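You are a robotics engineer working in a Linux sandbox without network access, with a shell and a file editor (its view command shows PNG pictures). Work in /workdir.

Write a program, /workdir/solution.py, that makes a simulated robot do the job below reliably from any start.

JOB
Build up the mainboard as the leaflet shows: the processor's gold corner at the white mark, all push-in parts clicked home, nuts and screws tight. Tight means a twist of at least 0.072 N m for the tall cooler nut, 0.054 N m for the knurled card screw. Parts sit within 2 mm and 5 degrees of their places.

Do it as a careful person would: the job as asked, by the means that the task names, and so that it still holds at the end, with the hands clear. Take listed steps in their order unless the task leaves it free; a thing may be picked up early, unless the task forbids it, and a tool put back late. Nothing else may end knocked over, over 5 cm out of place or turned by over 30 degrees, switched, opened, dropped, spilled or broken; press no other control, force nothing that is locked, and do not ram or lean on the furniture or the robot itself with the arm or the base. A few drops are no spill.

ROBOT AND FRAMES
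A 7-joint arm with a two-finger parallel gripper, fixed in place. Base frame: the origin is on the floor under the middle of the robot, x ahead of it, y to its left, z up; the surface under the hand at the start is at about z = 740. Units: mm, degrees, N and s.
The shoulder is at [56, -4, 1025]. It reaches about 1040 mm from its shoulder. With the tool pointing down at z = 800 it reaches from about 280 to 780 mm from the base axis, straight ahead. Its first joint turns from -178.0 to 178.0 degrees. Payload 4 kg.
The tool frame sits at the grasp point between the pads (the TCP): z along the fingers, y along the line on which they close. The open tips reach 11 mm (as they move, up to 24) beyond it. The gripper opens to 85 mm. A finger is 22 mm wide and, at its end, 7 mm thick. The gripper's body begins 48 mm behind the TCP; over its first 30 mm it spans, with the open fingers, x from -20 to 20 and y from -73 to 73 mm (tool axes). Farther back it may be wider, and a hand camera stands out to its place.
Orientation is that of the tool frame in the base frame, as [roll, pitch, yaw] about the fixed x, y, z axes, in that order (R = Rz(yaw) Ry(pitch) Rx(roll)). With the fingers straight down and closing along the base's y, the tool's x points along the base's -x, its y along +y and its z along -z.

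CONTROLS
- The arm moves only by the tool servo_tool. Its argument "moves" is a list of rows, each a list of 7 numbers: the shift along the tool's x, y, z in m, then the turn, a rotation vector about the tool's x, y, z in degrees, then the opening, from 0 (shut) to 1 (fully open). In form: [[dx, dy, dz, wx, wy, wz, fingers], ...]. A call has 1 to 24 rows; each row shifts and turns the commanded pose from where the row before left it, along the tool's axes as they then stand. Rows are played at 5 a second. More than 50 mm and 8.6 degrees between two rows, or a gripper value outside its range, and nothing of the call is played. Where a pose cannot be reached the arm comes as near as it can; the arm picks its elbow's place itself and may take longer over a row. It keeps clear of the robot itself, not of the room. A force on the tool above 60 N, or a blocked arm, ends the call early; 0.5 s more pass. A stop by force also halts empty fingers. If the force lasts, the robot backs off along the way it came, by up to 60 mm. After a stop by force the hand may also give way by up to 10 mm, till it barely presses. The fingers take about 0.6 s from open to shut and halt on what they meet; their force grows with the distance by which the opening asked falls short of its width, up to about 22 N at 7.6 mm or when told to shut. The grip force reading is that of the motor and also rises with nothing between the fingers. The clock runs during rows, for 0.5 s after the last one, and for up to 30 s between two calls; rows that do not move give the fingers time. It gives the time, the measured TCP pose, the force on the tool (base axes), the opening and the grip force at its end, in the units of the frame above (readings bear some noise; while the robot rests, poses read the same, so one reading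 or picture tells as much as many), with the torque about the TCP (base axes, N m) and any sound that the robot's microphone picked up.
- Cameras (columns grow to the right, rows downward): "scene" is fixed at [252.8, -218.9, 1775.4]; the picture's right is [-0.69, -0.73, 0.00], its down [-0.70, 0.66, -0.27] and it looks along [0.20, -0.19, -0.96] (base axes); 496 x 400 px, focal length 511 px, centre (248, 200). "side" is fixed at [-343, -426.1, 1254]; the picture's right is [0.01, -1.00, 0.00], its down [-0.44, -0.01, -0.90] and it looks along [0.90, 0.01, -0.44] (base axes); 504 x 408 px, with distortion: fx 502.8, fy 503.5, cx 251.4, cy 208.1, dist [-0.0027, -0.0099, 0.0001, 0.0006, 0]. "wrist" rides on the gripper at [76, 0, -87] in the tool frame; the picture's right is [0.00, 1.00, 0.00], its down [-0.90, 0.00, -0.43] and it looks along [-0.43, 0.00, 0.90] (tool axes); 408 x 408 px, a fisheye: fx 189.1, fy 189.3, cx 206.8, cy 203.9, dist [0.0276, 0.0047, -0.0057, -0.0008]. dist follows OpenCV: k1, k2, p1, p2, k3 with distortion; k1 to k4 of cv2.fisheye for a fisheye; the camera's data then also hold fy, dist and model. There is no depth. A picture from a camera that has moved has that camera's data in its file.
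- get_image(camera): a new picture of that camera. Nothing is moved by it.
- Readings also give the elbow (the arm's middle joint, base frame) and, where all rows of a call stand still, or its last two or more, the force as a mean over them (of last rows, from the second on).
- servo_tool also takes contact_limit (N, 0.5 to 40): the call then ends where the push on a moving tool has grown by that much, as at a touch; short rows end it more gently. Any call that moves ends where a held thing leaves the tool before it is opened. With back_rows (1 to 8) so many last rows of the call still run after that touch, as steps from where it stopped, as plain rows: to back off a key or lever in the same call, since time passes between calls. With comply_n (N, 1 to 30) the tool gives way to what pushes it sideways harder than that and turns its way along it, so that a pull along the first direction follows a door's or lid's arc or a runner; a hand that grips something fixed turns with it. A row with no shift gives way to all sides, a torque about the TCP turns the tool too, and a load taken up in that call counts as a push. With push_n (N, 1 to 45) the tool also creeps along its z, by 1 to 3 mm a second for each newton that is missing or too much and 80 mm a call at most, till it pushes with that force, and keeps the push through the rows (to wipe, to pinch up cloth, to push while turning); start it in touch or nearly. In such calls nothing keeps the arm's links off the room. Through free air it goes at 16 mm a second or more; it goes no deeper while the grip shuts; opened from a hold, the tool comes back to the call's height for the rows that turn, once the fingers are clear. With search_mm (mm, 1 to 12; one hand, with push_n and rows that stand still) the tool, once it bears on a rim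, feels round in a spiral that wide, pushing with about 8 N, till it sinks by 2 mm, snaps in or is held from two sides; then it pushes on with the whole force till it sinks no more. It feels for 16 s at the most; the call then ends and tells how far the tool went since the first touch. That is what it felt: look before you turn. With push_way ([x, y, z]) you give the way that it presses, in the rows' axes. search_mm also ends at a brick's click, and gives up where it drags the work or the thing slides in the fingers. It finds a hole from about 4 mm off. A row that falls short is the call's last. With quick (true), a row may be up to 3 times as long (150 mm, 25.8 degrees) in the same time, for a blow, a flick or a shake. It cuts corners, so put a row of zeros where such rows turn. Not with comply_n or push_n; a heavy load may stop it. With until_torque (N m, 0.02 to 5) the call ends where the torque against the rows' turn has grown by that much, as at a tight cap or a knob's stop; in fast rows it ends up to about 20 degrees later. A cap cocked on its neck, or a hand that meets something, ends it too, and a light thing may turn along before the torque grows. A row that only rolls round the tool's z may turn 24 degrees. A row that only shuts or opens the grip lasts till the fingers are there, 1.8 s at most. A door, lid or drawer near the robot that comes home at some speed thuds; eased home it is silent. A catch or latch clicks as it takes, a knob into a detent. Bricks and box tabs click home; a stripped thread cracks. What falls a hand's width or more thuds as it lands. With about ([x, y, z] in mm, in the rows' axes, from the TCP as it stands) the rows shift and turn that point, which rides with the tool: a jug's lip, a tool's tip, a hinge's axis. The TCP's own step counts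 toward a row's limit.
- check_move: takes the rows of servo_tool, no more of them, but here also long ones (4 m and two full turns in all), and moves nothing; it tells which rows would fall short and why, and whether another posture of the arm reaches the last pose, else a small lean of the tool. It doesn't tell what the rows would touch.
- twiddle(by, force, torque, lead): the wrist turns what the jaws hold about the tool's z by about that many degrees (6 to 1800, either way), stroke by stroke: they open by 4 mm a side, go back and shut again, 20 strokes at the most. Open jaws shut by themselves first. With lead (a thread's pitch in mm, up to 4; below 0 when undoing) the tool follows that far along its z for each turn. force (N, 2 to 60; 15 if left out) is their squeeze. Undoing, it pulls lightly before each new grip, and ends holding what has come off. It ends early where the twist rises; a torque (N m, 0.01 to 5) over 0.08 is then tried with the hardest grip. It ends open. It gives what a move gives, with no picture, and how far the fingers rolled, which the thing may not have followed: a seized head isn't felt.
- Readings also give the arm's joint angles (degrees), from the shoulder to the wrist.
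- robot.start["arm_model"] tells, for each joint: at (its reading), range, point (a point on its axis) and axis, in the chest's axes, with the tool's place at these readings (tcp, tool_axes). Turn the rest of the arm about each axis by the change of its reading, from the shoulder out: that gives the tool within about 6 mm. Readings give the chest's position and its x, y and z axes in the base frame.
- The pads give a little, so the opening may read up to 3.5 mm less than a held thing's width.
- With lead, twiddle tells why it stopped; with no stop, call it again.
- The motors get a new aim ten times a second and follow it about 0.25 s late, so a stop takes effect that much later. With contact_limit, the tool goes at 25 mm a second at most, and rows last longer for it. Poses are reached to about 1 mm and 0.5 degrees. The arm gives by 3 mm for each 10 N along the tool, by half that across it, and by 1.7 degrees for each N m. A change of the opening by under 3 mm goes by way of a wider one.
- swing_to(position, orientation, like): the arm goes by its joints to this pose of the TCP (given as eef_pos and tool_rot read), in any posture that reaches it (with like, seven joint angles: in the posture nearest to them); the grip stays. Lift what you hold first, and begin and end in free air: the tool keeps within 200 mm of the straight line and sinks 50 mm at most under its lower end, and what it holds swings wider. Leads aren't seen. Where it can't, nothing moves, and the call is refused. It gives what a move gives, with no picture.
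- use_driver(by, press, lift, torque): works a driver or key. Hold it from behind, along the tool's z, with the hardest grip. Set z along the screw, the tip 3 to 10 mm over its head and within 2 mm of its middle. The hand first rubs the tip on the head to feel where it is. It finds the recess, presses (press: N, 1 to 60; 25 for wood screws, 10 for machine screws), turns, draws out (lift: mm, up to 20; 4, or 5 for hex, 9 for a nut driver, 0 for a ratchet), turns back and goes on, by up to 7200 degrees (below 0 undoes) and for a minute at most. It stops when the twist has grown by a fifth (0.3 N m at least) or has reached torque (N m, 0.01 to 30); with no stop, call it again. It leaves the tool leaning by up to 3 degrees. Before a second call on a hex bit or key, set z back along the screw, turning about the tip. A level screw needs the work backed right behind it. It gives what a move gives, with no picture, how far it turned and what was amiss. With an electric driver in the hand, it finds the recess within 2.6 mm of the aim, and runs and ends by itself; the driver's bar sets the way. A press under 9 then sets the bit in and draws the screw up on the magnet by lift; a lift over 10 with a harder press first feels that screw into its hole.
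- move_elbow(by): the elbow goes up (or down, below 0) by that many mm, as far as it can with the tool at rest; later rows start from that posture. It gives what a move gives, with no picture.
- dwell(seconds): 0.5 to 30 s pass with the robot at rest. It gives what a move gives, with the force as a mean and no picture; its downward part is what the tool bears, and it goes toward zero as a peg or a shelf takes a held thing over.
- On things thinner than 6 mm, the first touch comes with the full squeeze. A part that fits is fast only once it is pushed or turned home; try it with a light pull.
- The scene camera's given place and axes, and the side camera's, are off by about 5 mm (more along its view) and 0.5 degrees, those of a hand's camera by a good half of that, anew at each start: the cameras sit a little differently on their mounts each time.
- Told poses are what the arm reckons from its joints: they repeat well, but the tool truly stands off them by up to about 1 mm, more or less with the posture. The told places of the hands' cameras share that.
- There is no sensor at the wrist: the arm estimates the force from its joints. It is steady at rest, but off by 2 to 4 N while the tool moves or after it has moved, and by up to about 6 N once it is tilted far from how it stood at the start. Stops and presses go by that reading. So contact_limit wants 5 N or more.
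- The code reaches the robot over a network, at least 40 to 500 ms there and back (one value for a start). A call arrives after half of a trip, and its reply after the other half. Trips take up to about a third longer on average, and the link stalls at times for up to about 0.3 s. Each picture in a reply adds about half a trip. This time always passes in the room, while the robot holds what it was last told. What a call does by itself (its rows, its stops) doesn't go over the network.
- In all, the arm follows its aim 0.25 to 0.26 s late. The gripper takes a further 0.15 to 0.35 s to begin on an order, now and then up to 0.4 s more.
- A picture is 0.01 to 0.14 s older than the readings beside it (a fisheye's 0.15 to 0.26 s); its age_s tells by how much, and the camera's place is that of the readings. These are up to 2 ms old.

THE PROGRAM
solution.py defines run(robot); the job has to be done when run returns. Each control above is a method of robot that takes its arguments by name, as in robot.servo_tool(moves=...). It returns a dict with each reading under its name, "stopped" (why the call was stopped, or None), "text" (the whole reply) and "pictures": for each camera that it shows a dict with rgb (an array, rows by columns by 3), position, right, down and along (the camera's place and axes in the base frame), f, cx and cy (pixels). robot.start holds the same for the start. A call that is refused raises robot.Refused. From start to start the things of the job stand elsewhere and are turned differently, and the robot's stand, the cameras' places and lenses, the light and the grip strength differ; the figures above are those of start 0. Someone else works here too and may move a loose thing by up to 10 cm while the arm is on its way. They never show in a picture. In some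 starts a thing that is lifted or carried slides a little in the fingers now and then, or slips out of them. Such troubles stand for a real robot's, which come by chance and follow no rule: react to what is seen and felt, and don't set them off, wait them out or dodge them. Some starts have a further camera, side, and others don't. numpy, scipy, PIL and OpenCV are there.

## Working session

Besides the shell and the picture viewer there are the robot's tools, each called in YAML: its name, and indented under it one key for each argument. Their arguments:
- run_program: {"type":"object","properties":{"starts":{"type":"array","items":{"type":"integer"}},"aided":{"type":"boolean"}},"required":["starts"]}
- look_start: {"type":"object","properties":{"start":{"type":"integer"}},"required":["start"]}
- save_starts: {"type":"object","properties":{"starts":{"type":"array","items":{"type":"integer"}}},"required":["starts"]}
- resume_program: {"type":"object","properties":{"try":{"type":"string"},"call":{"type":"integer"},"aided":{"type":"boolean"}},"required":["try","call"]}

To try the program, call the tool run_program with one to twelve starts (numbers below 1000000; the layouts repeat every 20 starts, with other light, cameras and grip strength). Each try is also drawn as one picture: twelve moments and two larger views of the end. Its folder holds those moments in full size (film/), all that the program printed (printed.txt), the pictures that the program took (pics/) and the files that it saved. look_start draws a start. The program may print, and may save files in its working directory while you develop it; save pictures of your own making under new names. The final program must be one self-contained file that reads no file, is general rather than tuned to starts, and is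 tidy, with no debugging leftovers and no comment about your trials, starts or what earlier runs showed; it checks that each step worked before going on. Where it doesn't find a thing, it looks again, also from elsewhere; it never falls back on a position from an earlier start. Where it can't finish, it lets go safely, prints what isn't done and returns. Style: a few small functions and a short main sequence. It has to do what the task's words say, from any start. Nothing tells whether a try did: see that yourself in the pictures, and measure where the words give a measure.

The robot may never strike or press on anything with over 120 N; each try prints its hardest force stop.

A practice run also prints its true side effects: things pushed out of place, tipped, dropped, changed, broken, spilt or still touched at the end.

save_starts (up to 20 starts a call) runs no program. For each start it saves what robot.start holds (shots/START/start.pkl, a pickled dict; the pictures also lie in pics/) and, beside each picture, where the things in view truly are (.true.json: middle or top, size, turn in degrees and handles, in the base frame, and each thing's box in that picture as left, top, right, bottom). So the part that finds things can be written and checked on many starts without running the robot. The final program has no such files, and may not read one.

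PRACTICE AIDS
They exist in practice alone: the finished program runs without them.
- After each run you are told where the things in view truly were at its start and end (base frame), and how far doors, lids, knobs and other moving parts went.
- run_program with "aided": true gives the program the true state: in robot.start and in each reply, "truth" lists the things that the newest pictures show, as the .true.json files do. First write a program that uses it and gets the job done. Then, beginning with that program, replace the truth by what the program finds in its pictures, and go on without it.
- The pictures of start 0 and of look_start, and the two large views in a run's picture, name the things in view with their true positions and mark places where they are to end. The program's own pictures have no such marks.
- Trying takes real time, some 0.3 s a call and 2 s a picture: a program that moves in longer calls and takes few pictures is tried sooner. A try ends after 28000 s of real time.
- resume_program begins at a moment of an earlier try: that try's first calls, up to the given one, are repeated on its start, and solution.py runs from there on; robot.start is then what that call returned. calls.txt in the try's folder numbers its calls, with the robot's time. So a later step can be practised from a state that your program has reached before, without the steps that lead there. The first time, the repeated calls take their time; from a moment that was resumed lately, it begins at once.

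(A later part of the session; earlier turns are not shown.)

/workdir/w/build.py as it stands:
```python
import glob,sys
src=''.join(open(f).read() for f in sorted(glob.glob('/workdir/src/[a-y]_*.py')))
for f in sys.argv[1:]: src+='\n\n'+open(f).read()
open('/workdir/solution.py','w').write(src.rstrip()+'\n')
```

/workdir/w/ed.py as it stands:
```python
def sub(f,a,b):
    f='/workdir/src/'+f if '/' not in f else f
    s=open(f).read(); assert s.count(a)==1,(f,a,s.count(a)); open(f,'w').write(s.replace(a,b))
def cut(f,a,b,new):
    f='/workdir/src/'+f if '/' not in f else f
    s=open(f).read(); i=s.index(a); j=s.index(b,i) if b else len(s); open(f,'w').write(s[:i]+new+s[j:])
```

```bash
cd /workdir; cat w/dev_spy.py w/dev_x3.py w/dev_fast.py w/fake.py w/build.py w/ed.py
```

```text
import pickle,time,traceback
LOG=open('log.txt','w'); EVENTS=[]
np.set_printoptions(precision=1,suppress=True,linewidth=200)
def log(*a): print(*a,file=LOG,flush=True)
class Spy:
    def __init__(s,robot): s.robot=robot; s.start=robot.start; s.Refused=robot.Refused; s.last=robot.start; s.shots=[]; s.n=0; s.world=None
    def __getattr__(s,name):
        def call(**k):
            if s.last['clock']>CAP: raise Cap('time cap')
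            try: r=getattr(s.robot,name)(**k); s.n+=1
            except s.Refused as e: log('   REFUSED',name,str(e)[:200]); raise
            if name=='get_image':
                s.shots.append(({a:(cv2.imencode('.png',b)[1] if a=='rgb' else b) for a,b in r['pictures']['wrist'].items()},{k:v for k,v in s.last.items() if k not in('pictures','arm_model','truth')},r.get('truth')))
                log(f'   #{s.n} picture {len(s.shots)-1}')
            else:
                s.last=r; w=s.world; p=np.array(r['eef_pos'])
                if w and w.board.pose is not None: p=carry(inv(w.board.pose),p)
                t=' | '.join(l for l in r['text'].split('\n') if l.split(':')[0] not in('clock','eef_pos','tool_rot','ft_force','torque','grip_width','gripper_force','joint angles','elbow','chest position','chest axes','mean force',"joints allow a turn about the tool's z of",'truth'))
                t=t.replace("the force on the tool changed by as much as was asked; the commanded pose now lies on the row's line, as far along as the tool got",'contact')
                log(f"   #{s.n} t{r['clock']:.0f} {name} {len(k.get('moves',[]))}",{a:b for a,b in k.items() if a not in('moves','position','orientation','like','seconds','push_way')} or '',p,'F',np.array(r['ft_force']),'Tz',r['torque'][2],'w',r['grip_width'],'j3 %.0f'%r['joint angles'][2],t[:500])
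            return r
        return call
SPY=None
def snapshot(tag,part,n=1,**k):
    w=SPY.world; EVENTS.append(dict(tag=tag,name=part.name,pose=part.pose,shots=list(range(len(SPY.shots)-n,len(SPY.shots))),things=[(t.name,t.pose,t.state) for t in w.things],**k))
def wrap(name):
    def deco(g):
        f=globals()[name]; globals()[name]=lambda *a,**k:g(f,*a,**k)
    return deco
def onboard(v): return SPY.world.board.pose[:3,:3].T@v
@wrap('confirm')
def _(f,world,part,views):
    b=part.pose; r=f(world,part,views)
    q=fit(part.at(part.pose),views,world.others(part),(1,1,.3,.3,.3,.5),(1.5,))
    log(f'confirm {part.name} {r} q{q:.2f} moved',onboard(part.centre()-part.at(b).centre()),turn_of(part.pose@inv(b))); snapshot('confirm',part,len(views),before=b,ok=r); return r
@wrap('look_at_held')
def _(f,world,view):
    part,before=world.held
    try: r=f(world,view)
    finally: snapshot('held',part,before=before)
    log(f'held {part.name} slide {r:.1f} q{agreement(part,[view],world.others(part)):.2f}',carry(world.held[1],part.shape.centre)-carry(before,part.shape.centre),turn_of(world.held[1]@inv(before))); return r
@wrap('sits')
def _(f,world,part):
    r=f(world,part); log('sits',part.name,r); snapshot('sits',part,2); return r
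@wrap('take_stock')
def _(f,world,views,*a):
    f(world,views,*a); snapshot('stock',world.board,len(SPY.shots)); log('stock; cpu %.0f'%time.process_time(),[(t.name[:4],round(1000*t.mark)) for t in world.things if t.mark])
@wrap('find_again')
def _(f,world,part):
    log('TROUBLE',part.name); n=len(SPY.shots); b=part.pose; t0=time.process_time(); f(world,part); snapshot('again',part,len(SPY.shots)-n,before=b)
    log('found',part.name,carry(inv(world.board.pose),part.centre()),part.pose[2,:3].round(2).tolist(),'mark %.0f'%(1000*part.mark),'pics',len(SPY.shots)-n,'cpu %.0f'%(time.process_time()-t0),'TRUE',true_of(part,n))
TRUE_NAME={'processor sink':'processor heat sink','nut':'tall cooler nut','fan':'small cooler fan','chipset sink':'square chipset heat sink','regulator sink':'long regulator heat sink','memory card':'long memory card','screw':'knurled card screw'}
def true_of(part,first):
    seen={tuple(x['centre']):x for s in SPY.shots[first:] for x in s[2] or [] if x['name']==TRUE_NAME.get(part.name,part.name)}
    return [(carry(inv(SPY.world.board.pose),c).round().tolist(),x.get('tilt')) for c,x in seen.items()]
@wrap('feel_height')
def _(f,world,tool,bite):
    r=f(world,tool,bite); log('FELT deeper %.2f'%(inv(tool)@r)[2,3]); return r
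@wrap('drag')
def _(f,world,part):
    b=part.centre(); log('DRAG',part.name); f(world,part); log('dragged by',onboard(part.centre()-b))
@wrap('insert')
def _(f,world,part,put):
    log('INSTALL',part.name,'seat tool at',carry(inv(world.board.pose),put.tool[:3,3]),'z',onboard(put.tool[:3,2]).round(2).tolist()); r=f(world,part,put); log('entered',r); return r
@wrap('fasten')
def _(f,world,part,put,seat):
    f(world,part,put,seat); log('DONE',part.name,'t%.0f'%SPY.last['clock'])
_print=print
def print(*a,**k):
    _print(*a,**k)
    if 'file' not in k: log('SAID',*a)
class Cap(Exception): pass
CAP=2700
_plan=Planner.plan
def plan(self):
    t0=time.process_time(); pick,put=_plan(self); B=inv(self.world.board.pose)
    if not pick: log('PLAN',self.part.name,'NO PICK',carry(B,self.part.centre()),'up',self.part.pose[2,:3].round(2).tolist()); snapshot('nopick',self.part,0); return pick,put
    log(f'PLAN {self.part.name}',carry(B,self.part.centre()),'up',self.part.pose[2,:3].round(2).tolist(),'->','seat' if put.seat else carry(B@put.frame,self.part.shape.centre),f'cost {pick.grasp.cost:.1f}+{pick.cost:.1f}+{put.cost:.1f} w{pick.grasp.width:.1f} z',(B@pick.tool)[:3,2].round(2).tolist(),'out',len(pick.out),[b.name for b in pick.blockers+put.blockers],f'cpu {time.process_time()-t0:.0f}')
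    return pick,put
Planner.plan=plan
_world=World.__init__
def _init(self,robot): _world(self,robot); robot.world=self
World.__init__=_init
def dump():
    w=SPY.world
    pickle.dump(dict(shots=SPY.shots,events=EVENTS,mount=w.mount,gain=w.gain,table=(w.table.shape.low,w.table.shape.high) if w.table.shape else None,things=[(t.name,t.pose,t.state) for t in w.things],start={k:v for k,v in SPY.start.items()}),open('rec.pkl','wb'))
@wrap('run')
def _(f,robot):
    global SPY
    SPY=Spy(robot)
    try: f(SPY)
    except Cap: print('CAP; not done:',[p.name for p in SPY.world.parts if p.state!='seated'])
    except Exception: print(traceback.format_exc()[-600:])
    print('t%.0f'%SPY.last['clock']); log('cpu',time.process_time()); dump()
CAP=3000
ORDER=[0,3,4,6,7,8,9,10,11,13,14,17]
ST=dict(drop=False,done=set(),again=0,nopick=False); XR=np.random.default_rng(5)
def slot_no(w): n=layout(w); return ORDER.index(n) if n in ORDER else n%12
@wrap('move')
def _(f,world,part,seat,waiting=()):
    if waiting or seat is None: return f(world,part,seat,waiting)
    k=slot_no(world); i=world.parts.index(part); ST['again']=0
    ST['want']=part if i in [(3*j+k*7)%16 for j in range(5)] else None
    ST['drag']=k%3==0 and part.shape.radius<30
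    if part.name=='coin cell' and k in(1,6) and part.state=='home':
        log('FLIP'); part.state='loose'; part.pose=part.pose@pose(3.2*Z,ON_HEAD); part.views=()
    try: f(world,part,seat)
    except (Trouble,GiveUp) as e: print('GAVE UP',part.name,e); free_hand(world); part.state='loose'
class GiveUp(Exception): pass
@wrap('find_again')
def _(f,world,part):
    ST['again']+=1
    if ST['again']>4: raise GiveUp('too many')
    f(world,part)
_plan2=Planner.plan
def plan2(self):
    if ST['nopick']: ST['nopick']=False; log('forced drag'); return None,None
    return _plan2(self)
Planner.plan=plan2
@wrap('deliver')
def _(f,world,part,put,seat):
    if ST.get('want') is not part or not put.seat: return f(world,part,put,seat)
    ST['want']=None; arm=world.arm; r=np.random.default_rng(layout(world)*20+world.parts.index(part))
    start,end,straight=world.route(arm.within_reach(pose((part.kind.depths[0]+20)*Z)@put.frame@inv(world.held[1])))
    arm.glide(start,step=25); rows=[]; arm.play=lambda a,**k:rows.extend(a); arm.glide(end,step=25); del arm.play
    k=int(len(rows)*r.uniform(.15,.95)); arm.opening=min(arm.width+20,85); rows=[[*a[:6],a[6] if j<k-1 else float(arm.opening/85)] for j,a in enumerate(rows[:k+3])]
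    log('DROP',part.name,k,len(rows)); arm.play(rows[:-12]); 
    try: arm.play(rows[-12:])
    except Trouble: pass
    ST['nopick']=ST['drag']; raise Trouble('dropped on purpose')
@wrap('tighten')
def _(f,world,part):
    arm=world.arm; arm.read(arm.robot.twiddle(by=400,force=15,torque=.1,lead=.5)); arm.aim=arm.tcp; return True
@wrap('feel_height')
def _(f,world,tool,bite):
    tool=f(world,tool,bite); arm=world.arm
    if slot_no(world)%2 and not ST.get('tried') and abs(arm.opening-42)<.1:
        ST['tried']=1
        for d,g in((-.8,26),(0,0)):
            arm.glide(tool@pose(d*Z)); arm.correct(); z=arm.tcp[2,3]; arm.grip(g); log(f'SQUEEZE d{d} g{g} w{arm.width} rise {arm.tcp[2,3]-z:.1f}'); arm.grip(42); arm.glide(tool@pose(-8*Z))
    return tool
KNOWN=[[[255.16, -72.53, -0.36, -0.01, 0.01, -0.02], [237.54, 134.12, -0.36, -0.01, 0.01, 2.26], [-223.4, 78.24, 0.01, -0.01, 0.01, -9.1], [300.18, -35.05, 20.63, -0.01, 0.01, -0.02], [112.46, 47.03, 10.99, -0.01, -0.01, -126.08], [220.18, -27.52, 20.64, -0.01, 0.01, -0.02], [-159.02, -188.0, 0.29, 0.0, 0.02, 127.17], [-298.97, -164.9, -0.07, -0.01, 0.0, -18.21], [238.8, 102.15, 7.65, -0.01, 0.01, 2.26], [237.55, 134.13, 7.64, -0.01, 0.01, 2.26], [236.29, 166.1, 7.64, -0.01, 0.01, 2.26], [-227.82, -91.26, 0.61, -0.01, 0.01, -1.53], [169.36, -143.12, 0.39, -0.01, -0.0, -79.0], [230.8, -170.32, 0.42, -0.01, 0.0, -25.46], [-345.04, 11.97, 0.12, -0.01, -0.0, -84.16], [-49.32, -178.36, 10.99, -0.52, 121.77, 131.07], [-276.19, 112.8, 8.58, -0.97, 0.94, -156.69], [148.01, -53.01, 0.16, -0.01, -0.01, -98.91], [260.78, 1.26, 5.65, 0.82, 125.62, 128.19]], [[282.93, -72.99, -0.06, -0.01, 0.01, 4.96], [293.07, 112.85, -0.75, -0.01, 0.01, -3.26], [-221.56, 50.05, -0.67, -0.01, 0.01, -0.01], [324.53, -31.74, 20.93, -0.01, 0.01, 4.96], [148.53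, 2.81, 5.57, 57.68, -55.48, -74.52], [244.18, -31.18, 20.94, -0.01, 0.01, 4.96], [-317.19, -136.55, 0.38, -0.01, -0.01, -168.76], [-336.35, 190.66, -0.23, -0.01, 0.01, -39.83], [291.26, 80.91, 7.25, -0.01, 0.01, -3.26], [293.08, 112.85, 7.25, -0.01, 0.01, -3.26], [294.89, 144.8, 7.24, -0.01, 0.01, -3.26], [-178.56, -155.1, 0.55, 0.01, 0.01, 163.4], [156.28, -183.19, 0.62, 0.01, 0.01, 122.49], [228.36, -194.32, 0.82, -0.01, -0.01, -172.46], [-334.77, -9.88, -0.43, -0.01, 0.01, -0.16], [-251.65, 66.82, 11.41, 89.75, -1.07, -7.46], [-117.22, -29.99, 14.12, 70.94, -71.62, -66.36], [163.69, -63.37, 20.93, 154.33, -90.65, -0.93], [272.58, -71.1, 6.4, -0.01, -0.0, -107.8]], [[271.72, -63.75, -0.05, 0.0, 0.0, -4.71], [258.02, 134.21, 0.07, -0.0, 0.0, -28.67], [-218.14, 102.23, -0.42, -0.0, 0.0, 7.17], [319.65, -30.07, 20.94, 0.0, 0.0, -4.71], [345.57, -113.14, 11.8, 0.0, 0.0, 125.09], [240.53, -16.03, 20.95, 0.0, 0.0, -4.71], [-175.4, -186.64, -1.64, -0.01, 0.0, -140.31], [-358.48, 54.38, -1.8, -0.0, 0.0, -83.7], [242.67, 106.13, 8.07, -0.0, 0.0, -28.67], [258.02, 134.21, 8.07, -0.0, 0.0, -28.67], [273.37, 162.29, 8.06, -0.0, 0.0, -28.67], [-348.23, -147.39, -0.47, -0.0, 0.0, -91.94], [85.11, -169.2, 0.25, -0.01, -0.0, -142.94], [167.2, -172.11, 0.13, -0.0, 0.0, -83.82], [-218.15, -52.29, -1.41, 0.0, 0.0, 85.51], [-311.08, 52.93, 8.07, 36.54, 103.73, 106.37], [38.25, 31.71, 40.72, -88.45, -24.89, 19.59], [135.12, 26.37, 1.81, -0.01, 0.0, -139.52], [157.81, -134.95, -0.07, -0.01, 0.0, -140.16]], [[263.87, -57.71, -0.19, -0.01, 0.01, 2.02], [258.22, 118.73, 0.12, -0.02, 0.01, 0.97], [-221.62, 49.96, -0.27, -0.02, 0.0, 0.01], [307.52, -18.63, 20.8, -0.01, 0.01, 2.02], [363.79, 101.16, -0.72, -0.01, -0.02, -159.25], [227.31, -13.96, 20.8, -0.01, 0.01, 2.02], [10.86, -168.92, -0.13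, -0.02, 0.0, -25.6], [-357.15, -75.84, 0.53, -0.01, -0.01, -127.81], [258.76, 86.74, 8.13, -0.02, 0.01, 0.97], [258.22, 118.74, 8.12, -0.02, 0.01, 0.97], [257.68, 150.73, 8.11, -0.02, 0.01, 0.97], [-244.31, -106.75, 0.12, -0.02, 0.01, 4.91], [170.31, -154.28, 0.35, -0.01, -0.02, -158.29], [294.04, -192.62, 0.47, -0.02, -0.01, -96.29], [-263.35, 224.89, -0.96, -0.01, -0.02, -144.82], [-101.0, 45.39, 14.75, 89.78, -13.1, -6.35], [-135.07, 189.31, 12.91, -19.66, 104.8, -128.95], [208.73, -57.06, 6.55, -0.01, -0.02, -162.21], [253.67, -55.42, 5.78, 0.01, 0.02, 176.19]], [[270.52, -53.84, -1.2, -0.01, 0.01, 0.5], [289.51, 87.71, -0.44, 0.01, 0.01, 178.22], [-221.65, 50.03, -0.16, -0.01, 0.01, -0.03], [315.2, -15.94, 19.79, -0.01, 0.01, 0.5], [376.43, -4.91, -0.63, -0.01, -0.0, -74.15], [235.13, -9.15, 19.8, -0.01, 0.01, 0.5], [-144.34, -206.13, 0.05, -0.01, -0.01, -163.12], [-326.33, 170.96, -0.38, -0.0, 0.01, 47.16], [290.5, 119.69, 7.56, 0.01, 0.01, 178.22], [289.51, 87.71, 7.56, 0.01, 0.01, 178.22], [288.52, 55.72, 7.57, 0.01, 0.01, 178.22], [-248.27, -113.09, 0.11, -0.01, 0.0, 5.5], [225.08, -152.85, 0.88, -0.01, -0.01, -160.93], [170.58, -159.88, 0.91, 0.0, 0.01, 155.62], [-322.94, 30.3, -0.63, -0.01, -0.0, -95.76], [33.5, -143.57, 16.44, 95.18, -37.15, -40.01], [18.2, 84.17, 37.5, -21.59, 125.63, -123.66], [130.71, -70.05, 3.35, -0.01, -0.01, -124.14], [260.79, -51.87, 6.91, -0.01, -0.0, -92.19]], [[255.23, -72.76, 0.12, -0.02, 0.0, -0.03], [301.33, 76.36, 0.28, -0.01, -0.04, -173.83], [-222.03, 50.09, -0.46, -0.02, 0.0, -0.05], [300.25, -35.27, 21.1, -0.02, 0.0, -0.03], [-0.96, -165.24, 0.22, -0.01, -0.04, -163.24], [220.25, -27.73, 21.1, -0.02, 0.0, -0.03], [-334.56, -171.37, -1.18, -0.01, -0.03, -158.72], [-329.86, 198.48, 0.03, -0.02, 0.01, 43.86], [297.9, 108.17,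 8.27, -0.01, -0.04, -173.83], [301.33, 76.36, 8.28, -0.01, -0.04, -173.83], [304.77, 44.55, 8.3, -0.01, -0.04, -173.83], [-245.41, -105.11, -0.35, -0.03, 0.0, -0.06], [75.69, -179.41, 0.35, -0.01, 0.03, 117.78], [120.64, -187.72, 0.34, -0.0, 0.04, 153.68], [-359.59, -94.05, -0.93, -0.02, 0.02, 62.5], [-76.34, -134.62, 4.08, 91.75, -5.65, -5.1], [-51.06, 52.84, 37.88, -63.2, -75.96, 72.0], [168.29, -97.27, -0.36, -0.01, -0.03, -150.38], [214.76, -163.87, 0.18, -0.01, -0.03, -148.9]], [[290.07, -78.19, 0.1, -0.01, 0.01, -3.86], [281.21, 105.65, 0.16, -0.02, 0.01, 3.64], [-221.72, 49.96, -0.37, -0.02, 0.01, -0.04], [337.49, -43.8, 21.09, -0.01, 0.01, -3.86], [-24.54, 50.04, 11.33, -0.02, -0.01, -105.49], [258.18, -30.93, 21.1, -0.01, 0.01, -3.86], [-350.27, -157.12, 0.08, -0.0, 0.02, 94.4], [-329.89, 129.87, -0.32, -0.02, 0.01, -8.99], [283.25, 73.72, 8.17, -0.02, 0.01, 3.64], [281.22, 105.66, 8.16, -0.02, 0.01, 3.64], [279.18, 137.59, 8.15, -0.02, 0.01, 3.64], [-244.81, -102.24, 0.14, -0.02, 0.01, 1.89], [76.32, -160.59, 0.43, 0.0, 0.02, 144.72], [180.81, -197.81, 0.55, 0.01, 0.03, 173.55], [-353.55, 9.87, -0.36, -0.02, -0.02, -145.54], [-195.0, 64.14, 9.72, 55.34, 84.05, 86.83], [103.93, -29.88, 17.08, -52.52, -1.05, -3.12], [130.91, -69.06, 2.89, -0.02, 0.01, -19.78], [178.16, 1.52, 0.13, -0.02, -0.01, -93.01]], [[255.02, -72.57, -0.34, -0.01, 0.01, 0.09], [272.34, 111.07, -0.1, -0.01, 0.01, 25.12], [-223.35, 49.96, -0.05, -0.02, 0.01, 0.71], [299.96, -35.0, 20.65, -0.01, 0.01, 0.09], [212.09, -152.78, 0.46, -0.01, -0.01, -85.68], [219.95, -27.63, 20.65, -0.01, 0.01, 0.09], [-364.18, 2.13, 0.09, -0.0, 0.02, 118.63], [-203.24, 195.28, -0.04, -0.01, 0.0, -10.04], [285.93, 82.1, 7.91, -0.01, 0.01, 25.12], [272.34, 111.08, 7.9, -0.01, 0.01, 25.12], [258.76, 140.05, 7.9, -0.01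, 0.01, 25.12], [-244.75, -132.31, 0.38, -0.02, 0.0, -16.39], [170.09, -132.93, 0.72, -0.01, -0.01, -124.09], [245.4, -113.17, 4.56, -0.01, 0.01, 53.74], [-96.08, -173.16, 0.22, 0.0, 0.02, 150.14], [-290.69, 97.58, 4.31, 91.92, -4.1, -1.59], [-125.53, -33.72, 18.57, -55.07, 28.75, -66.6], [163.23, -69.08, 0.37, 0.0, 0.02, 160.06], [253.8, -3.03, 6.18, 1.3, -3.51, -138.87]], [[254.89, -72.47, -0.08, -0.01, 0.0, 0.01], [275.07, 93.43, -0.01, -0.01, 0.01, 10.57], [-220.79, 70.66, -0.63, -0.02, 0.0, -4.71], [299.89, -34.96, 20.91, -0.01, 0.0, 0.01], [382.89, -142.79, -0.47, -0.01, -0.01, -118.29], [219.89, -27.47, 20.91, -0.01, 0.0, 0.01], [-152.71, -169.22, 0.38, -0.01, 0.01, 94.43], [-301.54, -191.99, -0.18, -0.0, 0.02, 126.58], [280.94, 61.98, 8.0, -0.01, 0.01, 10.57], [275.07, 93.43, 7.99, -0.01, 0.01, 10.57], [269.2, 124.89, 7.99, -0.01, 0.01, 10.57], [-244.52, -121.72, 0.4, -0.01, 0.0, -0.36], [201.13, -186.42, 0.66, -0.01, -0.02, -168.59], [140.59, -147.47, 0.58, -0.0, 0.02, 124.3], [-355.63, 50.76, -0.64, -0.01, 0.01, 37.54], [-16.46, -85.13, 20.44, 75.05, -56.54, -53.34], [-164.94, 25.6, 26.32, -75.33, -18.68, 13.09], [166.18, -19.03, -0.12, -0.01, -0.01, -112.9], [245.16, -70.06, 5.81, -0.01, -0.01, -113.13]], [[284.15, -64.91, 0.05, -0.02, 0.01, 5.35], [264.3, 141.84, 0.2, -0.02, 0.01, -19.99], [-222.21, 50.14, -0.15, -0.02, 0.01, 0.02], [325.46, -23.37, 21.03, -0.02, 0.01, 5.35], [-73.58, -25.34, 11.4, -0.02, -0.03, -176.28], [245.11, -23.36, 21.05, -0.02, 0.01, 5.35], [-148.68, -176.46, -0.12, -0.02, 0.0, -42.92], [-350.06, -11.2, 0.25, 0.01, 0.03, 152.49], [253.36, 111.77, 8.21, -0.02, 0.01, -19.99], [264.3, 141.84, 8.2, -0.02, 0.01, -19.99], [275.24, 171.92, 8.19, -0.02, 0.01, -19.99], [-306.39, -98.44, 0.01, 0.01, 0.03, 170.72], [165.15, -152.03, 0.36, -0.02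, -0.03, -171.6], [278.73, -192.05, 0.83, -0.02, -0.01, -96.18], [-263.33, 248.89, -0.82, -0.02, 0.01, 0.16], [-62.12, 71.52, 31.05, -91.64, -24.11, 9.75], [-167.26, 159.29, 16.29, -89.27, -18.15, 15.65], [229.14, -67.41, 5.57, -0.0, 0.02, 98.02], [273.83, -63.2, 5.6, -0.02, -0.0, -89.24]], [[292.57, -51.73, -0.09, -0.0, 0.01, 0.58], [251.71, 97.72, -0.03, 0.01, 0.01, 168.83], [-221.9, 49.87, -0.46, -0.01, 0.01, 0.03], [337.18, -13.78, 20.9, -0.0, 0.01, 0.58], [-36.38, 36.36, 11.33, 0.0, 0.01, 101.24], [257.11, -7.09, 20.91, -0.0, 0.01, 0.58], [-348.84, -128.52, -2.5, -0.01, -0.0, -116.28], [-252.34, 238.38, -1.45, -0.0, 0.01, 68.17], [257.91, 129.12, 7.96, 0.01, 0.01, 168.83], [251.72, 97.72, 7.97, 0.01, 0.01, 168.83], [245.52, 66.33, 7.97, 0.01, 0.01, 168.83], [-230.97, -145.85, -0.72, -0.01, 0.01, -5.24], [171.32, -92.31, -0.67, -0.01, -0.01, -172.86], [174.57, -175.93, -0.21, 0.01, 0.01, 167.7], [-343.89, -33.92, -1.75, -0.01, -0.01, -176.05], [-46.79, -162.58, 1.7, 89.69, -19.18, -17.14], [-50.09, 110.69, 20.89, -48.88, -18.3, 20.27], [209.56, -37.68, 4.98, 0.55, -3.02, -158.87], [282.36, -49.16, 4.94, -0.01, -0.0, -112.85]], [[254.93, -72.63, -0.02, -0.01, 0.0, 0.03], [259.08, 131.11, -0.06, -0.01, -0.02, -157.58], [-212.79, 61.36, -0.24, -0.02, 0.0, 1.84], [299.91, -35.1, 20.97, -0.01, 0.0, 0.03], [214.84, -202.79, -0.79, -0.02, -0.01, -99.13], [219.91, -27.65, 20.98, -0.01, 0.0, 0.03], [-217.35, -183.1, -1.4, 0.0, 0.02, 159.2], [-355.8, -152.41, -0.96, -0.01, 0.01, 3.16], [246.87, 160.69, 7.93, -0.01, -0.02, -157.58], [259.08, 131.11, 7.94, -0.01, -0.02, -157.58], [271.28, 101.53, 7.94, -0.01, -0.02, -157.58], [-241.14, -105.57, -0.13, -0.02, 0.01, 5.53], [199.92, -113.0, 4.15, -0.01, 0.02, 91.51], [178.32, -181.9, 0.14, 0.0, 0.02, 134.19], [-331.22, 8.29, -0.94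, -0.01, 0.01, 9.5], [-147.09, -151.77, 15.49, -61.07, 76.48, -72.97], [-321.74, 183.06, 7.17, 24.95, 117.53, 108.61], [166.81, 26.62, -0.54, -0.01, -0.02, -159.86], [244.88, -70.0, 5.54, 0.0, 0.02, 154.93]], [[290.44, -65.7, -0.11, -0.01, 0.01, -3.16], [272.8, 87.95, -0.25, -0.01, -0.01, -168.6], [-211.88, 37.59, -0.07, -0.01, 0.01, -1.71], [337.44, -30.73, 20.88, -0.01, 0.01, -3.16], [147.99, 21.01, -0.06, -0.01, -0.01, -143.1], [257.98, -18.84, 20.89, -0.01, 0.01, -3.16], [-83.39, -182.31, 0.37, -0.01, 0.0, -12.76], [-343.49, 84.25, 0.07, -0.01, 0.01, 7.6], [266.48, 119.32, 7.75, -0.01, -0.01, -168.6], [272.8, 87.95, 7.75, -0.01, -0.01, -168.6], [279.12, 56.58, 7.76, -0.01, -0.01, -168.6], [-280.08, -147.39, 0.17, -0.01, -0.01, -170.27], [105.16, -128.01, 3.51, 0.0, 0.01, 120.81], [302.99, -176.64, 0.91, -0.01, -0.0, -107.56], [-331.02, -33.28, -0.76, -0.01, 0.01, 26.48], [-292.79, 167.34, 4.77, 74.97, 45.26, 56.42], [82.38, -32.26, 12.96, -39.01, 5.91, -14.24], [176.49, -106.15, 0.21, -0.01, -0.01, -160.81], [280.66, -62.75, 6.0, -0.01, -0.0, -99.9]], [[279.07, -73.88, -0.11, -0.01, 0.01, -7.89], [269.8, 99.21, 0.08, -0.02, -0.02, -177.43], [-221.93, 50.09, -0.3, -0.02, 0.01, -0.04], [328.79, -42.91, 20.88, -0.01, 0.01, -7.89], [66.13, -166.09, 0.23, -0.01, -0.02, -174.78], [250.58, -24.5, 20.88, -0.01, 0.01, -7.89], [-99.37, -187.03, -0.04, 0.0, 0.01, 95.1], [-331.75, 22.27, 0.61, -0.01, -0.01, -151.64], [268.37, 131.18, 8.07, -0.02, -0.02, -177.43], [269.8, 99.21, 8.08, -0.02, -0.02, -177.43], [271.24, 67.24, 8.08, -0.02, -0.02, -177.43], [-245.19, -105.15, 0.15, -0.01, 0.01, 0.03], [103.84, -183.51, 0.52, -0.01, -0.01, -152.5], [229.41, -199.86, 0.66, 0.01, 0.02, 166.0], [-269.29, -177.05, 0.07, -0.01, 0.0, -71.61], [-77.97, -20.02, 43.59, -79.35, 57.43, -77.59],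 [-50.18, -151.01, 30.03, -65.78, 74.4, -74.84], [224.82, -63.86, 5.73, -0.01, -0.01, -145.86], [269.57, -69.89, 5.7, -0.01, -0.01, -116.95]], [[292.6, -72.69, -0.14, -0.01, 0.01, -3.26], [299.19, 82.11, -0.16, -0.01, -0.01, -171.62], [-214.68, 40.08, -0.07, -0.01, 0.01, 3.17], [339.66, -37.8, 20.85, -0.01, 0.01, -3.26], [119.64, 57.86, 10.79, -0.01, -0.0, -98.59], [260.22, -25.77, 20.86, -0.01, 0.01, -3.26], [-55.85, -178.89, 0.2, -0.01, -0.01, -149.92], [-341.47, 190.76, 0.11, -0.0, 0.01, 40.12], [294.53, 113.77, 7.84, -0.01, -0.01, -171.62], [299.19, 82.11, 7.84, -0.01, -0.01, -171.62], [303.86, 50.45, 7.84, -0.01, -0.01, -171.62], [-285.71, -133.52, 0.55, 0.0, 0.01, 154.5], [173.55, -173.59, 0.9, -0.01, -0.0, -99.42], [280.55, -112.4, 3.8, 0.0, 0.01, 109.99], [-156.24, -158.67, 0.44, -0.01, 0.0, -42.19], [71.44, 28.29, 18.75, 85.82, -8.83, -32.2], [-277.72, 94.06, 9.15, -12.65, -85.88, 139.91], [161.02, -5.55, 0.1, -0.01, -0.01, -140.63], [282.9, -69.53, 5.92, -0.01, -0.0, -119.41]], [[287.98, -98.77, 0.2, -0.0, 0.0, -3.26], [234.83, 69.3, -0.13, -0.0, 0.0, 0.98], [-221.91, 50.01, -0.38, -0.0, 0.0, -0.03], [335.04, -63.9, 21.2, -0.0, 0.0, -3.26], [290.08, 153.19, -0.4, -0.0, 0.0, -15.91], [255.6, -51.86, 21.2, -0.0, 0.0, -3.26], [80.39, -168.26, -0.25, -0.0, 0.0, 10.04], [-326.5, -141.57, -1.33, 0.0, 0.0, 170.62], [235.38, 37.31, 7.88, -0.0, 0.0, 0.98], [234.84, 69.3, 7.87, -0.0, 0.0, 0.98], [234.29, 101.3, 7.87, -0.0, 0.0, 0.98], [-189.53, -128.58, 0.3, -0.0, -0.0, -7.22], [166.73, -192.28, 0.47, 0.0, 0.0, 173.02], [275.84, -138.49, 4.2, 0.0, 0.0, 79.66], [-339.16, 0.62, -1.38, -0.0, -0.0, -115.16], [-86.95, 181.12, -10.41, -7.59, 13.91, 59.08], [-108.43, -48.17, 27.35, -43.81, -95.12, 89.12], [184.55, -16.67, 0.96, 50.79, -59.54, -85.24], [278.5, -96.04, 5.9, -0.0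, -0.0, -152.92]], [[277.38, -58.7, -0.17, -0.01, 0.01, -3.12], [283.76, 105.25, -0.01, -0.01, 0.01, -2.9], [-221.84, 50.09, -0.3, -0.01, 0.01, -0.01], [324.36, -23.7, 20.82, -0.01, 0.01, -3.12], [397.23, -44.97, -0.11, -0.01, 0.0, -91.98], [244.89, -11.85, 20.83, -0.01, 0.01, -3.12], [-143.73, -140.48, 0.25, 0.01, 0.01, 114.36], [-319.33, 98.3, 0.13, -0.01, 0.01, -22.79], [282.14, 73.29, 8.0, -0.01, 0.01, -2.9], [283.76, 105.25, 7.99, -0.01, 0.01, -2.9], [285.38, 137.21, 7.99, -0.01, 0.01, -2.9], [-249.05, -152.58, 0.58, -0.01, 0.01, 3.39], [115.88, -162.28, 0.68, 0.02, 0.01, 168.71], [234.57, -176.58, 0.73, 0.01, 0.01, 125.3], [-341.79, -54.54, -0.07, -0.01, 0.0, -103.72], [-124.52, 8.57, 9.69, -49.45, -49.53, 69.39], [-77.24, 104.21, 32.32, -1.62, -120.03, 129.63], [163.3, -1.07, 0.2, -0.02, -0.01, -150.98], [267.56, -55.33, 6.14, -0.02, 0.0, -100.13]], [[257.79, -68.89, 0.02, -0.01, 0.01, 1.78], [264.33, 130.44, 0.16, -0.01, 0.01, 3.86], [-242.64, 83.22, -0.22, -0.02, 0.0, 10.51], [301.61, -30.01, 21.0, -0.01, 0.01, 1.78], [320.0, -164.83, 0.69, -0.01, -0.02, -139.85], [221.42, -25.0, 21.01, -0.01, 0.01, 1.78], [-210.4, -196.34, -0.14, 0.01, 0.02, 179.86], [-125.77, 171.84, -0.19, -0.01, -0.01, -89.24], [266.48, 98.51, 8.17, -0.01, 0.01, 3.86], [264.33, 130.44, 8.16, -0.01, 0.01, 3.86], [262.18, 162.37, 8.15, -0.01, 0.01, 3.86], [-220.17, -129.23, 0.45, -0.02, 0.01, 8.74], [204.77, -186.36, 0.65, -0.01, -0.01, -110.77], [164.37, -174.62, 0.59, -0.01, -0.02, -161.2], [-353.75, -160.88, 0.04, 0.0, 0.02, 167.04], [-286.38, 55.4, 12.1, 91.88, 7.13, 17.87], [126.37, 62.86, 58.84, -80.64, -45.66, 24.88], [49.61, -155.8, 0.15, 0.0, 0.02, 162.61], [247.57, -66.56, 5.82, -0.01, -0.01, -92.21]], [[255.44, -72.53, -0.59, -0.02, 0.0, -0.0], [301.29, 71.85, -0.25, -0.02, 0.0, -7.94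], [-221.94, 50.06, -0.17, -0.02, 0.01, -0.06], [300.44, -35.03, 20.4, -0.02, 0.0, -0.0], [131.06, 131.65, 2.95, -0.02, -0.0, -41.16], [220.44, -27.53, 20.4, -0.02, 0.0, -0.0], [-113.69, -179.25, -0.06, -0.02, -0.01, -64.03], [-333.66, 197.77, 0.1, -0.01, 0.02, 102.27], [296.87, 40.16, 7.76, -0.02, 0.0, -7.94], [301.29, 71.86, 7.75, -0.02, 0.0, -7.94], [305.71, 103.55, 7.74, -0.02, 0.0, -7.94], [-205.37, -131.44, 0.25, -0.01, 0.02, 81.73], [132.32, -167.12, -0.25, -0.01, 0.02, 109.19], [296.86, -192.12, 0.35, -0.02, -0.01, -50.98], [-324.86, -117.18, 0.2, -0.02, 0.01, 21.34], [-120.67, 120.41, 4.17, 69.98, -52.94, -58.84], [-399.36, 31.07, 3.52, 53.66, 83.54, 81.18], [135.17, -73.0, 2.54, -0.01, 0.02, 113.48], [245.39, -69.93, 5.8, -0.01, -0.02, -115.51]], [[297.36, -86.94, 0.11, 0.0, 0.01, -4.94], [239.65, 148.36, -0.4, 0.0, 0.01, -4.81], [-221.85, 50.15, -0.7, -0.0, 0.01, 0.02], [345.43, -53.46, 21.11, 0.0, 0.01, -4.94], [81.8, -211.29, 1.55, -0.01, 0.0, -177.55], [266.37, -39.09, 21.12, 0.0, 0.01, -4.94], [-347.92, -121.34, 0.37, -0.0, 0.01, -36.4], [-334.29, 255.09, -0.21, 0.01, 0.01, 74.59], [236.97, 116.47, 7.6, 0.0, 0.01, -4.81], [239.65, 148.36, 7.6, 0.0, 0.01, -4.81], [242.33, 180.25, 7.6, 0.0, 0.01, -4.81], [-124.97, -175.07, 0.18, 0.01, 0.0, 42.84], [108.41, -176.49, 0.76, -0.01, 0.0, -137.95], [284.15, -126.17, 3.43, 0.01, 0.0, 111.95], [-240.22, -90.61, -1.61, -0.0, 0.01, -66.77], [62.44, 46.93, 8.43, -1.82, 0.9, 31.62], [-115.72, 152.39, 15.82, -90.13, 1.32, -4.95], [142.58, -146.37, 0.48, -0.01, 0.0, -161.25], [288.1, -83.09, 7.04, -0.0, 0.01, -63.03]]]
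< truncated lines 143-290 >
```

```bash
cd /workdir; cut -c1-260 w/dev_fast.py | tail -n +2; echo ----; cut -c1-220 w/fake.py; echo ----; cat w/build.py w/ed.py; echo ---; cut -c1-200 w/dev_layout.py; echo ---; cat w/rv.py
```

```text
CENTRES=[[[227.0, -580.0, 763.0], [417.0, -505.0, 758.0], [289.0, -528.0, 762.0], [443.0, -147.0, 751.0], [559.0, -64.0, 748.0], [367.0, -633.0, 763.0], [390.0, -655.0, 763.0], [414.0, -677.0, 763.0], [560.0, -167.0, 758.0], [243.0, -411.0, 759.0], [180.0, -43
def find_furniture(world,views):
    T=np.array([x['centre'] for x in SPY.start['truth'] if 'centre' in x]); world.n=n=int(np.argmin([np.median(norm(np.array(c)[:,None]-T,axis=2).min(0)) for c in CENTRES])); log('LAYOUT',n)
    for t,p in zip([*world.furniture.values(),*world.parts],KNOWN[n]):
        t.pose=world.board.pose@pose(p[:3],p[3:]); t.mark=.1
        t.views=sorted(views,key=lambda v:norm(v.eye-t.centre())+500*(not v.shows(t.centre())))[:4]
    world.furniture['rack'].shape=RACK; send_home(world)
_stock=take_stock
def take_stock(world,views,*a):
    if a: _stock(world,views,*a)
----
"""kinematic stand-in for dry runs: python3 fake.py LAYOUT [slip=name,name] [dev files]"""
import sys,os,glob,pickle,time
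os.makedirs('/tmp/fk%s'%sys.argv[1],exist_ok=True); os.chdir('/tmp/fk%s'%sys.argv[1]); sys.path.insert(0,'/workdir/w')
from pl import *
import lib
class Refused(Exception): pass
class Robot:
    Refused=Refused
    def __init__(s,n,slips=(),moves=()):
        s.T=mkworld(n); s.start=dict(Fake(n).start); s.start['truth']=[dict(name=p.name,centre=p.centre().tolist()) for p in s.T.parts]; s.pic=s.start['pictures']['wrist']; s.arm=s.T.arm; s.tcp=s.arm.tcp; s.q=np.array(s.
        s.cam=inv(s.tcp)@View(s.pic,None,s.T.lens,np.eye(4),(1,1,1)).told; s.turned=0; s.hits=set()
        for p in s.T.parts: bed_down(s.T,p)
        s.T.leaflet.shape=Shape(box('white', -210, 210, 0, 2, 0, 300), box('white', -214, 214, 2, 130, -4, 300), step=6)
    def reply(s,stopped=None,text='',**k):
        return dict({'stopped':stopped,'text':text,'clock':s.t,'eef_pos':s.tcp[:3,3].tolist(),'tool_rot':Rotation.from_matrix(s.tcp[:3,:3]).as_euler('xyz',degrees=True).tolist(),'ft_force':[0,0,0],'torque':[0,0,0],'grip_
    def seat(s,p):
        for x,y,z,yaw in p.kind.seats:
            S=s.T.board.pose@P(x,y,z,yaw); d=(p.pose-S)[:3,3]
            if norm(d[:2])<4 and p.pose[2,2]>.99 and d[2]<p.kind.depths[0]+4: return S,d
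        return None,None
    def check(s):
        p=s.held and s.held[0]; O=Obstacles(s.T.others(p))
        for t in [Thing('hand',hand(round(s.w)),s.tcp)]+([p] if p and s.seat(p)[0] is None else []):
            g=O.gaps(t,enough=0)
            if g.min()<-1 and (t.name,O.owner[g.argmin()].name) not in s.hits and not(t.name=='hand' and s.w<1):
                s.hits.add((t.name,O.owner[g.argmin()].name)); print(f'   !! t{s.t:.0f} {t.name} in {O.owner[g.argmin()].name}{g.argmin()-list(O.owner).index(O.owner[g.argmin()])} by {-g.min():.1f} tcp',carry(inv(s.T.boa
    def put(s,tool):
        q=s.arm.posture(tool)[0]
        if q is None:
            wr=norm(tool[:3,3]-WRIST*tool[:3,2]-s.arm.shoulder)
            if wr>734: print('   !! out of reach',wr); return False
        else: s.q=q
        if s.held: s.dist+=norm((tool-s.tcp)[:2,3]); s.held[0].pose=tool@s.held[1]
        s.tcp=tool; return True
    def drop(s,p,rad=40):
        for k in range(200):
            f=spin(Z,s.r.uniform(0,360))@resting(p.shape,p.kind.stances[s.r.integers(max(1,len(p.kind.stances)-('card' in p.name)))],s.T.level)
            f[:2,3]+=p.centre()[:2]+s.r.normal(0,rad+k,2)-carry(f,p.shape.centre)[:2]; c=carry(inv(s.T.board.pose),carry(f,p.shape.centre))
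            if Obstacles(s.T.others(p,s.T.table)).room(p.at(f))>3 and c[0]>-380 and c[1]>-200 and c[1]<200 and c[0]<400: break
        p.pose=f; print(f'   ** {p.name} now at',c,f[2,:3])
    def slip(s):
        if s.held and s.held[0].name in s.slips and s.dist>60:
            p=s.held[0]; s.slips.remove(p.name); s.drop(p); s.held=None; s.w=0; return True
    def fingers(s,want):
        if s.held:
            if want>s.w+1: 
                p=s.held[0]; s.held=None; S,d=s.seat(p)
                if S is not None: print(f'   t{s.t:.0f} {p.name} released at',s.T.board.pose[:3,:3].T@d,'tilt %.1f'%np.degrees(np.arccos(min(1,p.pose[2,2]))),'yaw %.1f'%((yaw_of(inv(S)@p.pose)+p.kind.repeat/2)%p.kind.rep
                else:
                    h=carry(p.pose,p.shape.hull)[:,2].min()-s.T.level; print(f'   t{s.t:.0f} {p.name} put down {h:.1f} over the table',p.pose[2,:3])
                    if h<8: p.pose=pose(-h*Z)@p.pose
            else: return
        if want<s.w:
            for p in s.T.parts:
                L=carry(inv(s.tcp)@p.pose,np.vstack([p.shape.skin()[0],p.shape.rims()[:,:3]])); e=tip(min(s.w,20+want))
                for _ in range(2):
                    m=(abs(L[:,0])<11)&(L[:,2]<e)&(L[:,2]>e-37)&(abs(L[:,1])<s.w/2)
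                    if m.any(): e=tip(np.ptp(L[m,1]))
                if m.sum()>1 and np.ptp(L[m,1])>want:
                    s.w=np.ptp(L[m,1]); s.held=p,pose(-Y*(L[m,1].max()+L[m,1].min())/2)@inv(s.tcp)@p.pose; s.dist=0; s.turned=0; s.snapped=False; return
        s.w=want
    def servo_tool(s,moves,contact_limit=None,push_n=None,**k):
        assert 1<=len(moves)<=24; s.t+=.7; text=''
        if s.moves and not s.held and s.t>150:
            p=next(p for p in s.T.parts if p.name==s.moves[0])
            if norm((p.centre()-s.tcp[:3,3])[:2])<150: s.moves.pop(0); s.drop(p)
        for r in moves:
            assert norm(r[:3])<=.05 and (norm(r[3:6])<=8.6 or norm(r[:5])==0 and abs(r[5])<=24) and 0<=r[6]<=1 and all(type(a) in(int,float) for a in r),r
            s.t+=.2; s.fingers(r[6]*85); end=s.tcp@pose(np.array(r[:3])*1000,r[3:6])
            for tool in between(s.tcp,end,int(norm(r[:3])*1000/(.5 if contact_limit else 15))+2)[1:]:
                down=tool[2,3]<s.tcp[2,3]-.01
                if not s.put(tool): return s.reply()
                if s.slip(): return s.reply('the held thing left the tool')
                if contact_limit and down:
                    if s.held:
                        p=s.held[0]; S,d=s.seat(p)
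                        if S is not None and d[2]<0: return s.reply('force','heard: snap' if 0<p.kind.click<20 else '')
                        if S is None and carry(p.pose,p.shape.hull)[:,2].min()<s.T.level-.3: return s.reply('force')
                    elif s.w<1 and Obstacles(s.T.parts).room(Thing('',hand(0),s.tcp))<0: return s.reply('force')
                if not contact_limit: s.check()
            s.check()
        if push_n and push_n>25: text='heard: snap'
        return s.reply(text=text)
    def swing_to(s,position,orientation,like):
        T=pose(position); T[:3,:3]=Rotation.from_euler('xyz',orientation,degrees=True).as_matrix(); s.t+=abs(s.q-like).max()/20+1
        for q in np.linspace(s.q,like,30):
            s.put(s.arm.tool_at(q)); s.check()
            if s.slip(): return s.reply('the held thing left the tool')
        s.put(T); return s.reply()
    def dwell(s,seconds): s.t+=seconds+.3; return s.reply()
    def twiddle(s,by,**k):
        s.t+=58; s.turned+=by; w=s.w
        for a in range(-120,121,20):
            T=s.tcp; s.tcp=T@spin(Z,a); s.check(); s.tcp=T
        s.fingers(w+8 if s.held else w); return s.reply('the twist rose' if s.turned>2000 else None,**{'fingers rolled':by})
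    def get_image(s,camera):
        C=s.tcp@s.cam; p=dict(s.pic,position=C[:3,3],right=C[:3,0],down=C[:3,1],along=C[:3,2]); H=Thing('hand',hand(round(s.w)),s.tcp)
        v=View(p,H,s.T.lens,s.T.mount,(1,1,1)); dep,paint=v.render(s.T.others()); col=np.array([c[1] for c in PAINTS.values()],np.float32)[paint]
        pts=np.zeros((len(dep),3)); pts[s.T.lens.free]=s.T.lens.rays@v.pose[:3,:3].T; pts=(pts*dep[:,None]).reshape(-1,408,3)
        nrm=unit(np.cross(np.gradient(pts,axis=0),np.gradient(pts,axis=1))).reshape(-1,3); col*=(.72+.33*abs(nrm@unit(np.array([.2,.3,1]))))[:,None]; col[dep==0]=30
        col[(paint==1)&(dep>600)]=(150,148,140)
        col=col.reshape(-1,408,3); pad=Thing('',PADS,s.tcp)
        im=cv2.GaussianBlur(col,(0,0),.7)+s.r.normal(0,2,col.shape); p["rgb"]=np.pad(im.clip(0,255).astype(np.uint8),((0,408-len(im)),(0,0),(0,0))); s.t+=.4
        return {'pictures':{'wrist':p}}
if __name__=='__main__':
    opt=dict(a.split('=') for a in sys.argv[2:] if '=' in a); f=lambda k:[x.replace('_',' ') for x in opt.get(k,'').split(',') if x]
    R=Robot(int(sys.argv[1]),f('slip'),f('move'))
    for a in sys.argv[2:]:
        if a.endswith('.py'): exec(compile(open('/workdir/w/'+a).read(),a,'exec'),lib.__dict__)
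    t0=time.time(); lib.run(R); print('sim %.0f s, real %.0f s'%(R.t,time.time()-t0))
----
import glob,sys
src=''.join(open(f).read() for f in sorted(glob.glob('/workdir/src/[a-y]_*.py')))
for f in sys.argv[1:]: src+='\n\n'+open(f).read()
open('/workdir/solution.py','w').write(src.rstrip()+'\n')
def sub(f,a,b):
    f='/workdir/src/'+f if '/' not in f else f
    s=open(f).read(); assert s.count(a)==1,(f,a,s.count(a)); open(f,'w').write(s.replace(a,b))
def cut(f,a,b,new):
    f='/workdir/src/'+f if '/' not in f else f
    s=open(f).read(); i=s.index(a); j=s.index(b,i) if b else len(s); open(f,'w').write(s[:i]+new+s[j:])
---
def layout(w): return int(norm(np.array([[232, -521, 677, -290], [105, -576, 549, -306], [84, -539, 548, -310], [59, -573, 479, -306], [92, -616, 514, -341], [125, -487, 550, -237], [168, -578, 620, -
---
from lib import *
def tcp_of(r):
    T=pose(r['eef_pos']); T[:3,:3]=Rotation.from_euler('xyz',r['tool_rot'],degrees=True).as_matrix(); return T
class Rec:
    def __init__(s,run):
        s.dir=glob.glob(f'/workdir/runs/*{run}')[-1]; s.d=load(s.dir+'/rec.pkl'); s.E=s.d['events']
        class F: start=s.d['start']
        s.w=w=World(F); w.mount,w.gain=s.d['mount'],s.d['gain']; lo,hi=s.d['table']; w.table.shape=Shape(('wood',False,lo[0],hi[0]),step=20); s.V={}
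    def view(s,i):
        if i not in s.V:
            p,r,_=s.d['shots'][i]; p=dict(p,rgb=cv2.imdecode(p['rgb'],1))
            s.V[i]=View(p,Thing('hand',hand(round(r['grip_width'])),tcp_of(r)),s.w.lens,s.w.mount,s.w.gain)
        return s.V[i]
    def at(s,e):
        w=s.w
        for t,(n,p,st) in zip(w.things,e['things']): t.pose,t.state=p,st
        w.level=w.board.pose[2,3]
        c=[t for t in w.things if t.name==e['name'] and t.pose is not None]; t=min(c,key=lambda t:norm((t.pose-e['pose'])[:3,3])); t.pose=e['pose']
        return w,t,[s.view(i) for i in e['shots']]
    def pick(s,tag=None,name=None): return [e for e in s.E if tag in(None,e['tag']) and (name is None or e['name']==name)]
    def show(s,e,px=300,size=None,dots=True):
        w,t,V=s.at(e)
        return [label(draw(v,[t]*dots,t.centre(),size or 2.2*t.shape.radius+25,px,w.others(t)),f"{e['tag']} {i}") for v,i in zip(V,e['shots'])]
```

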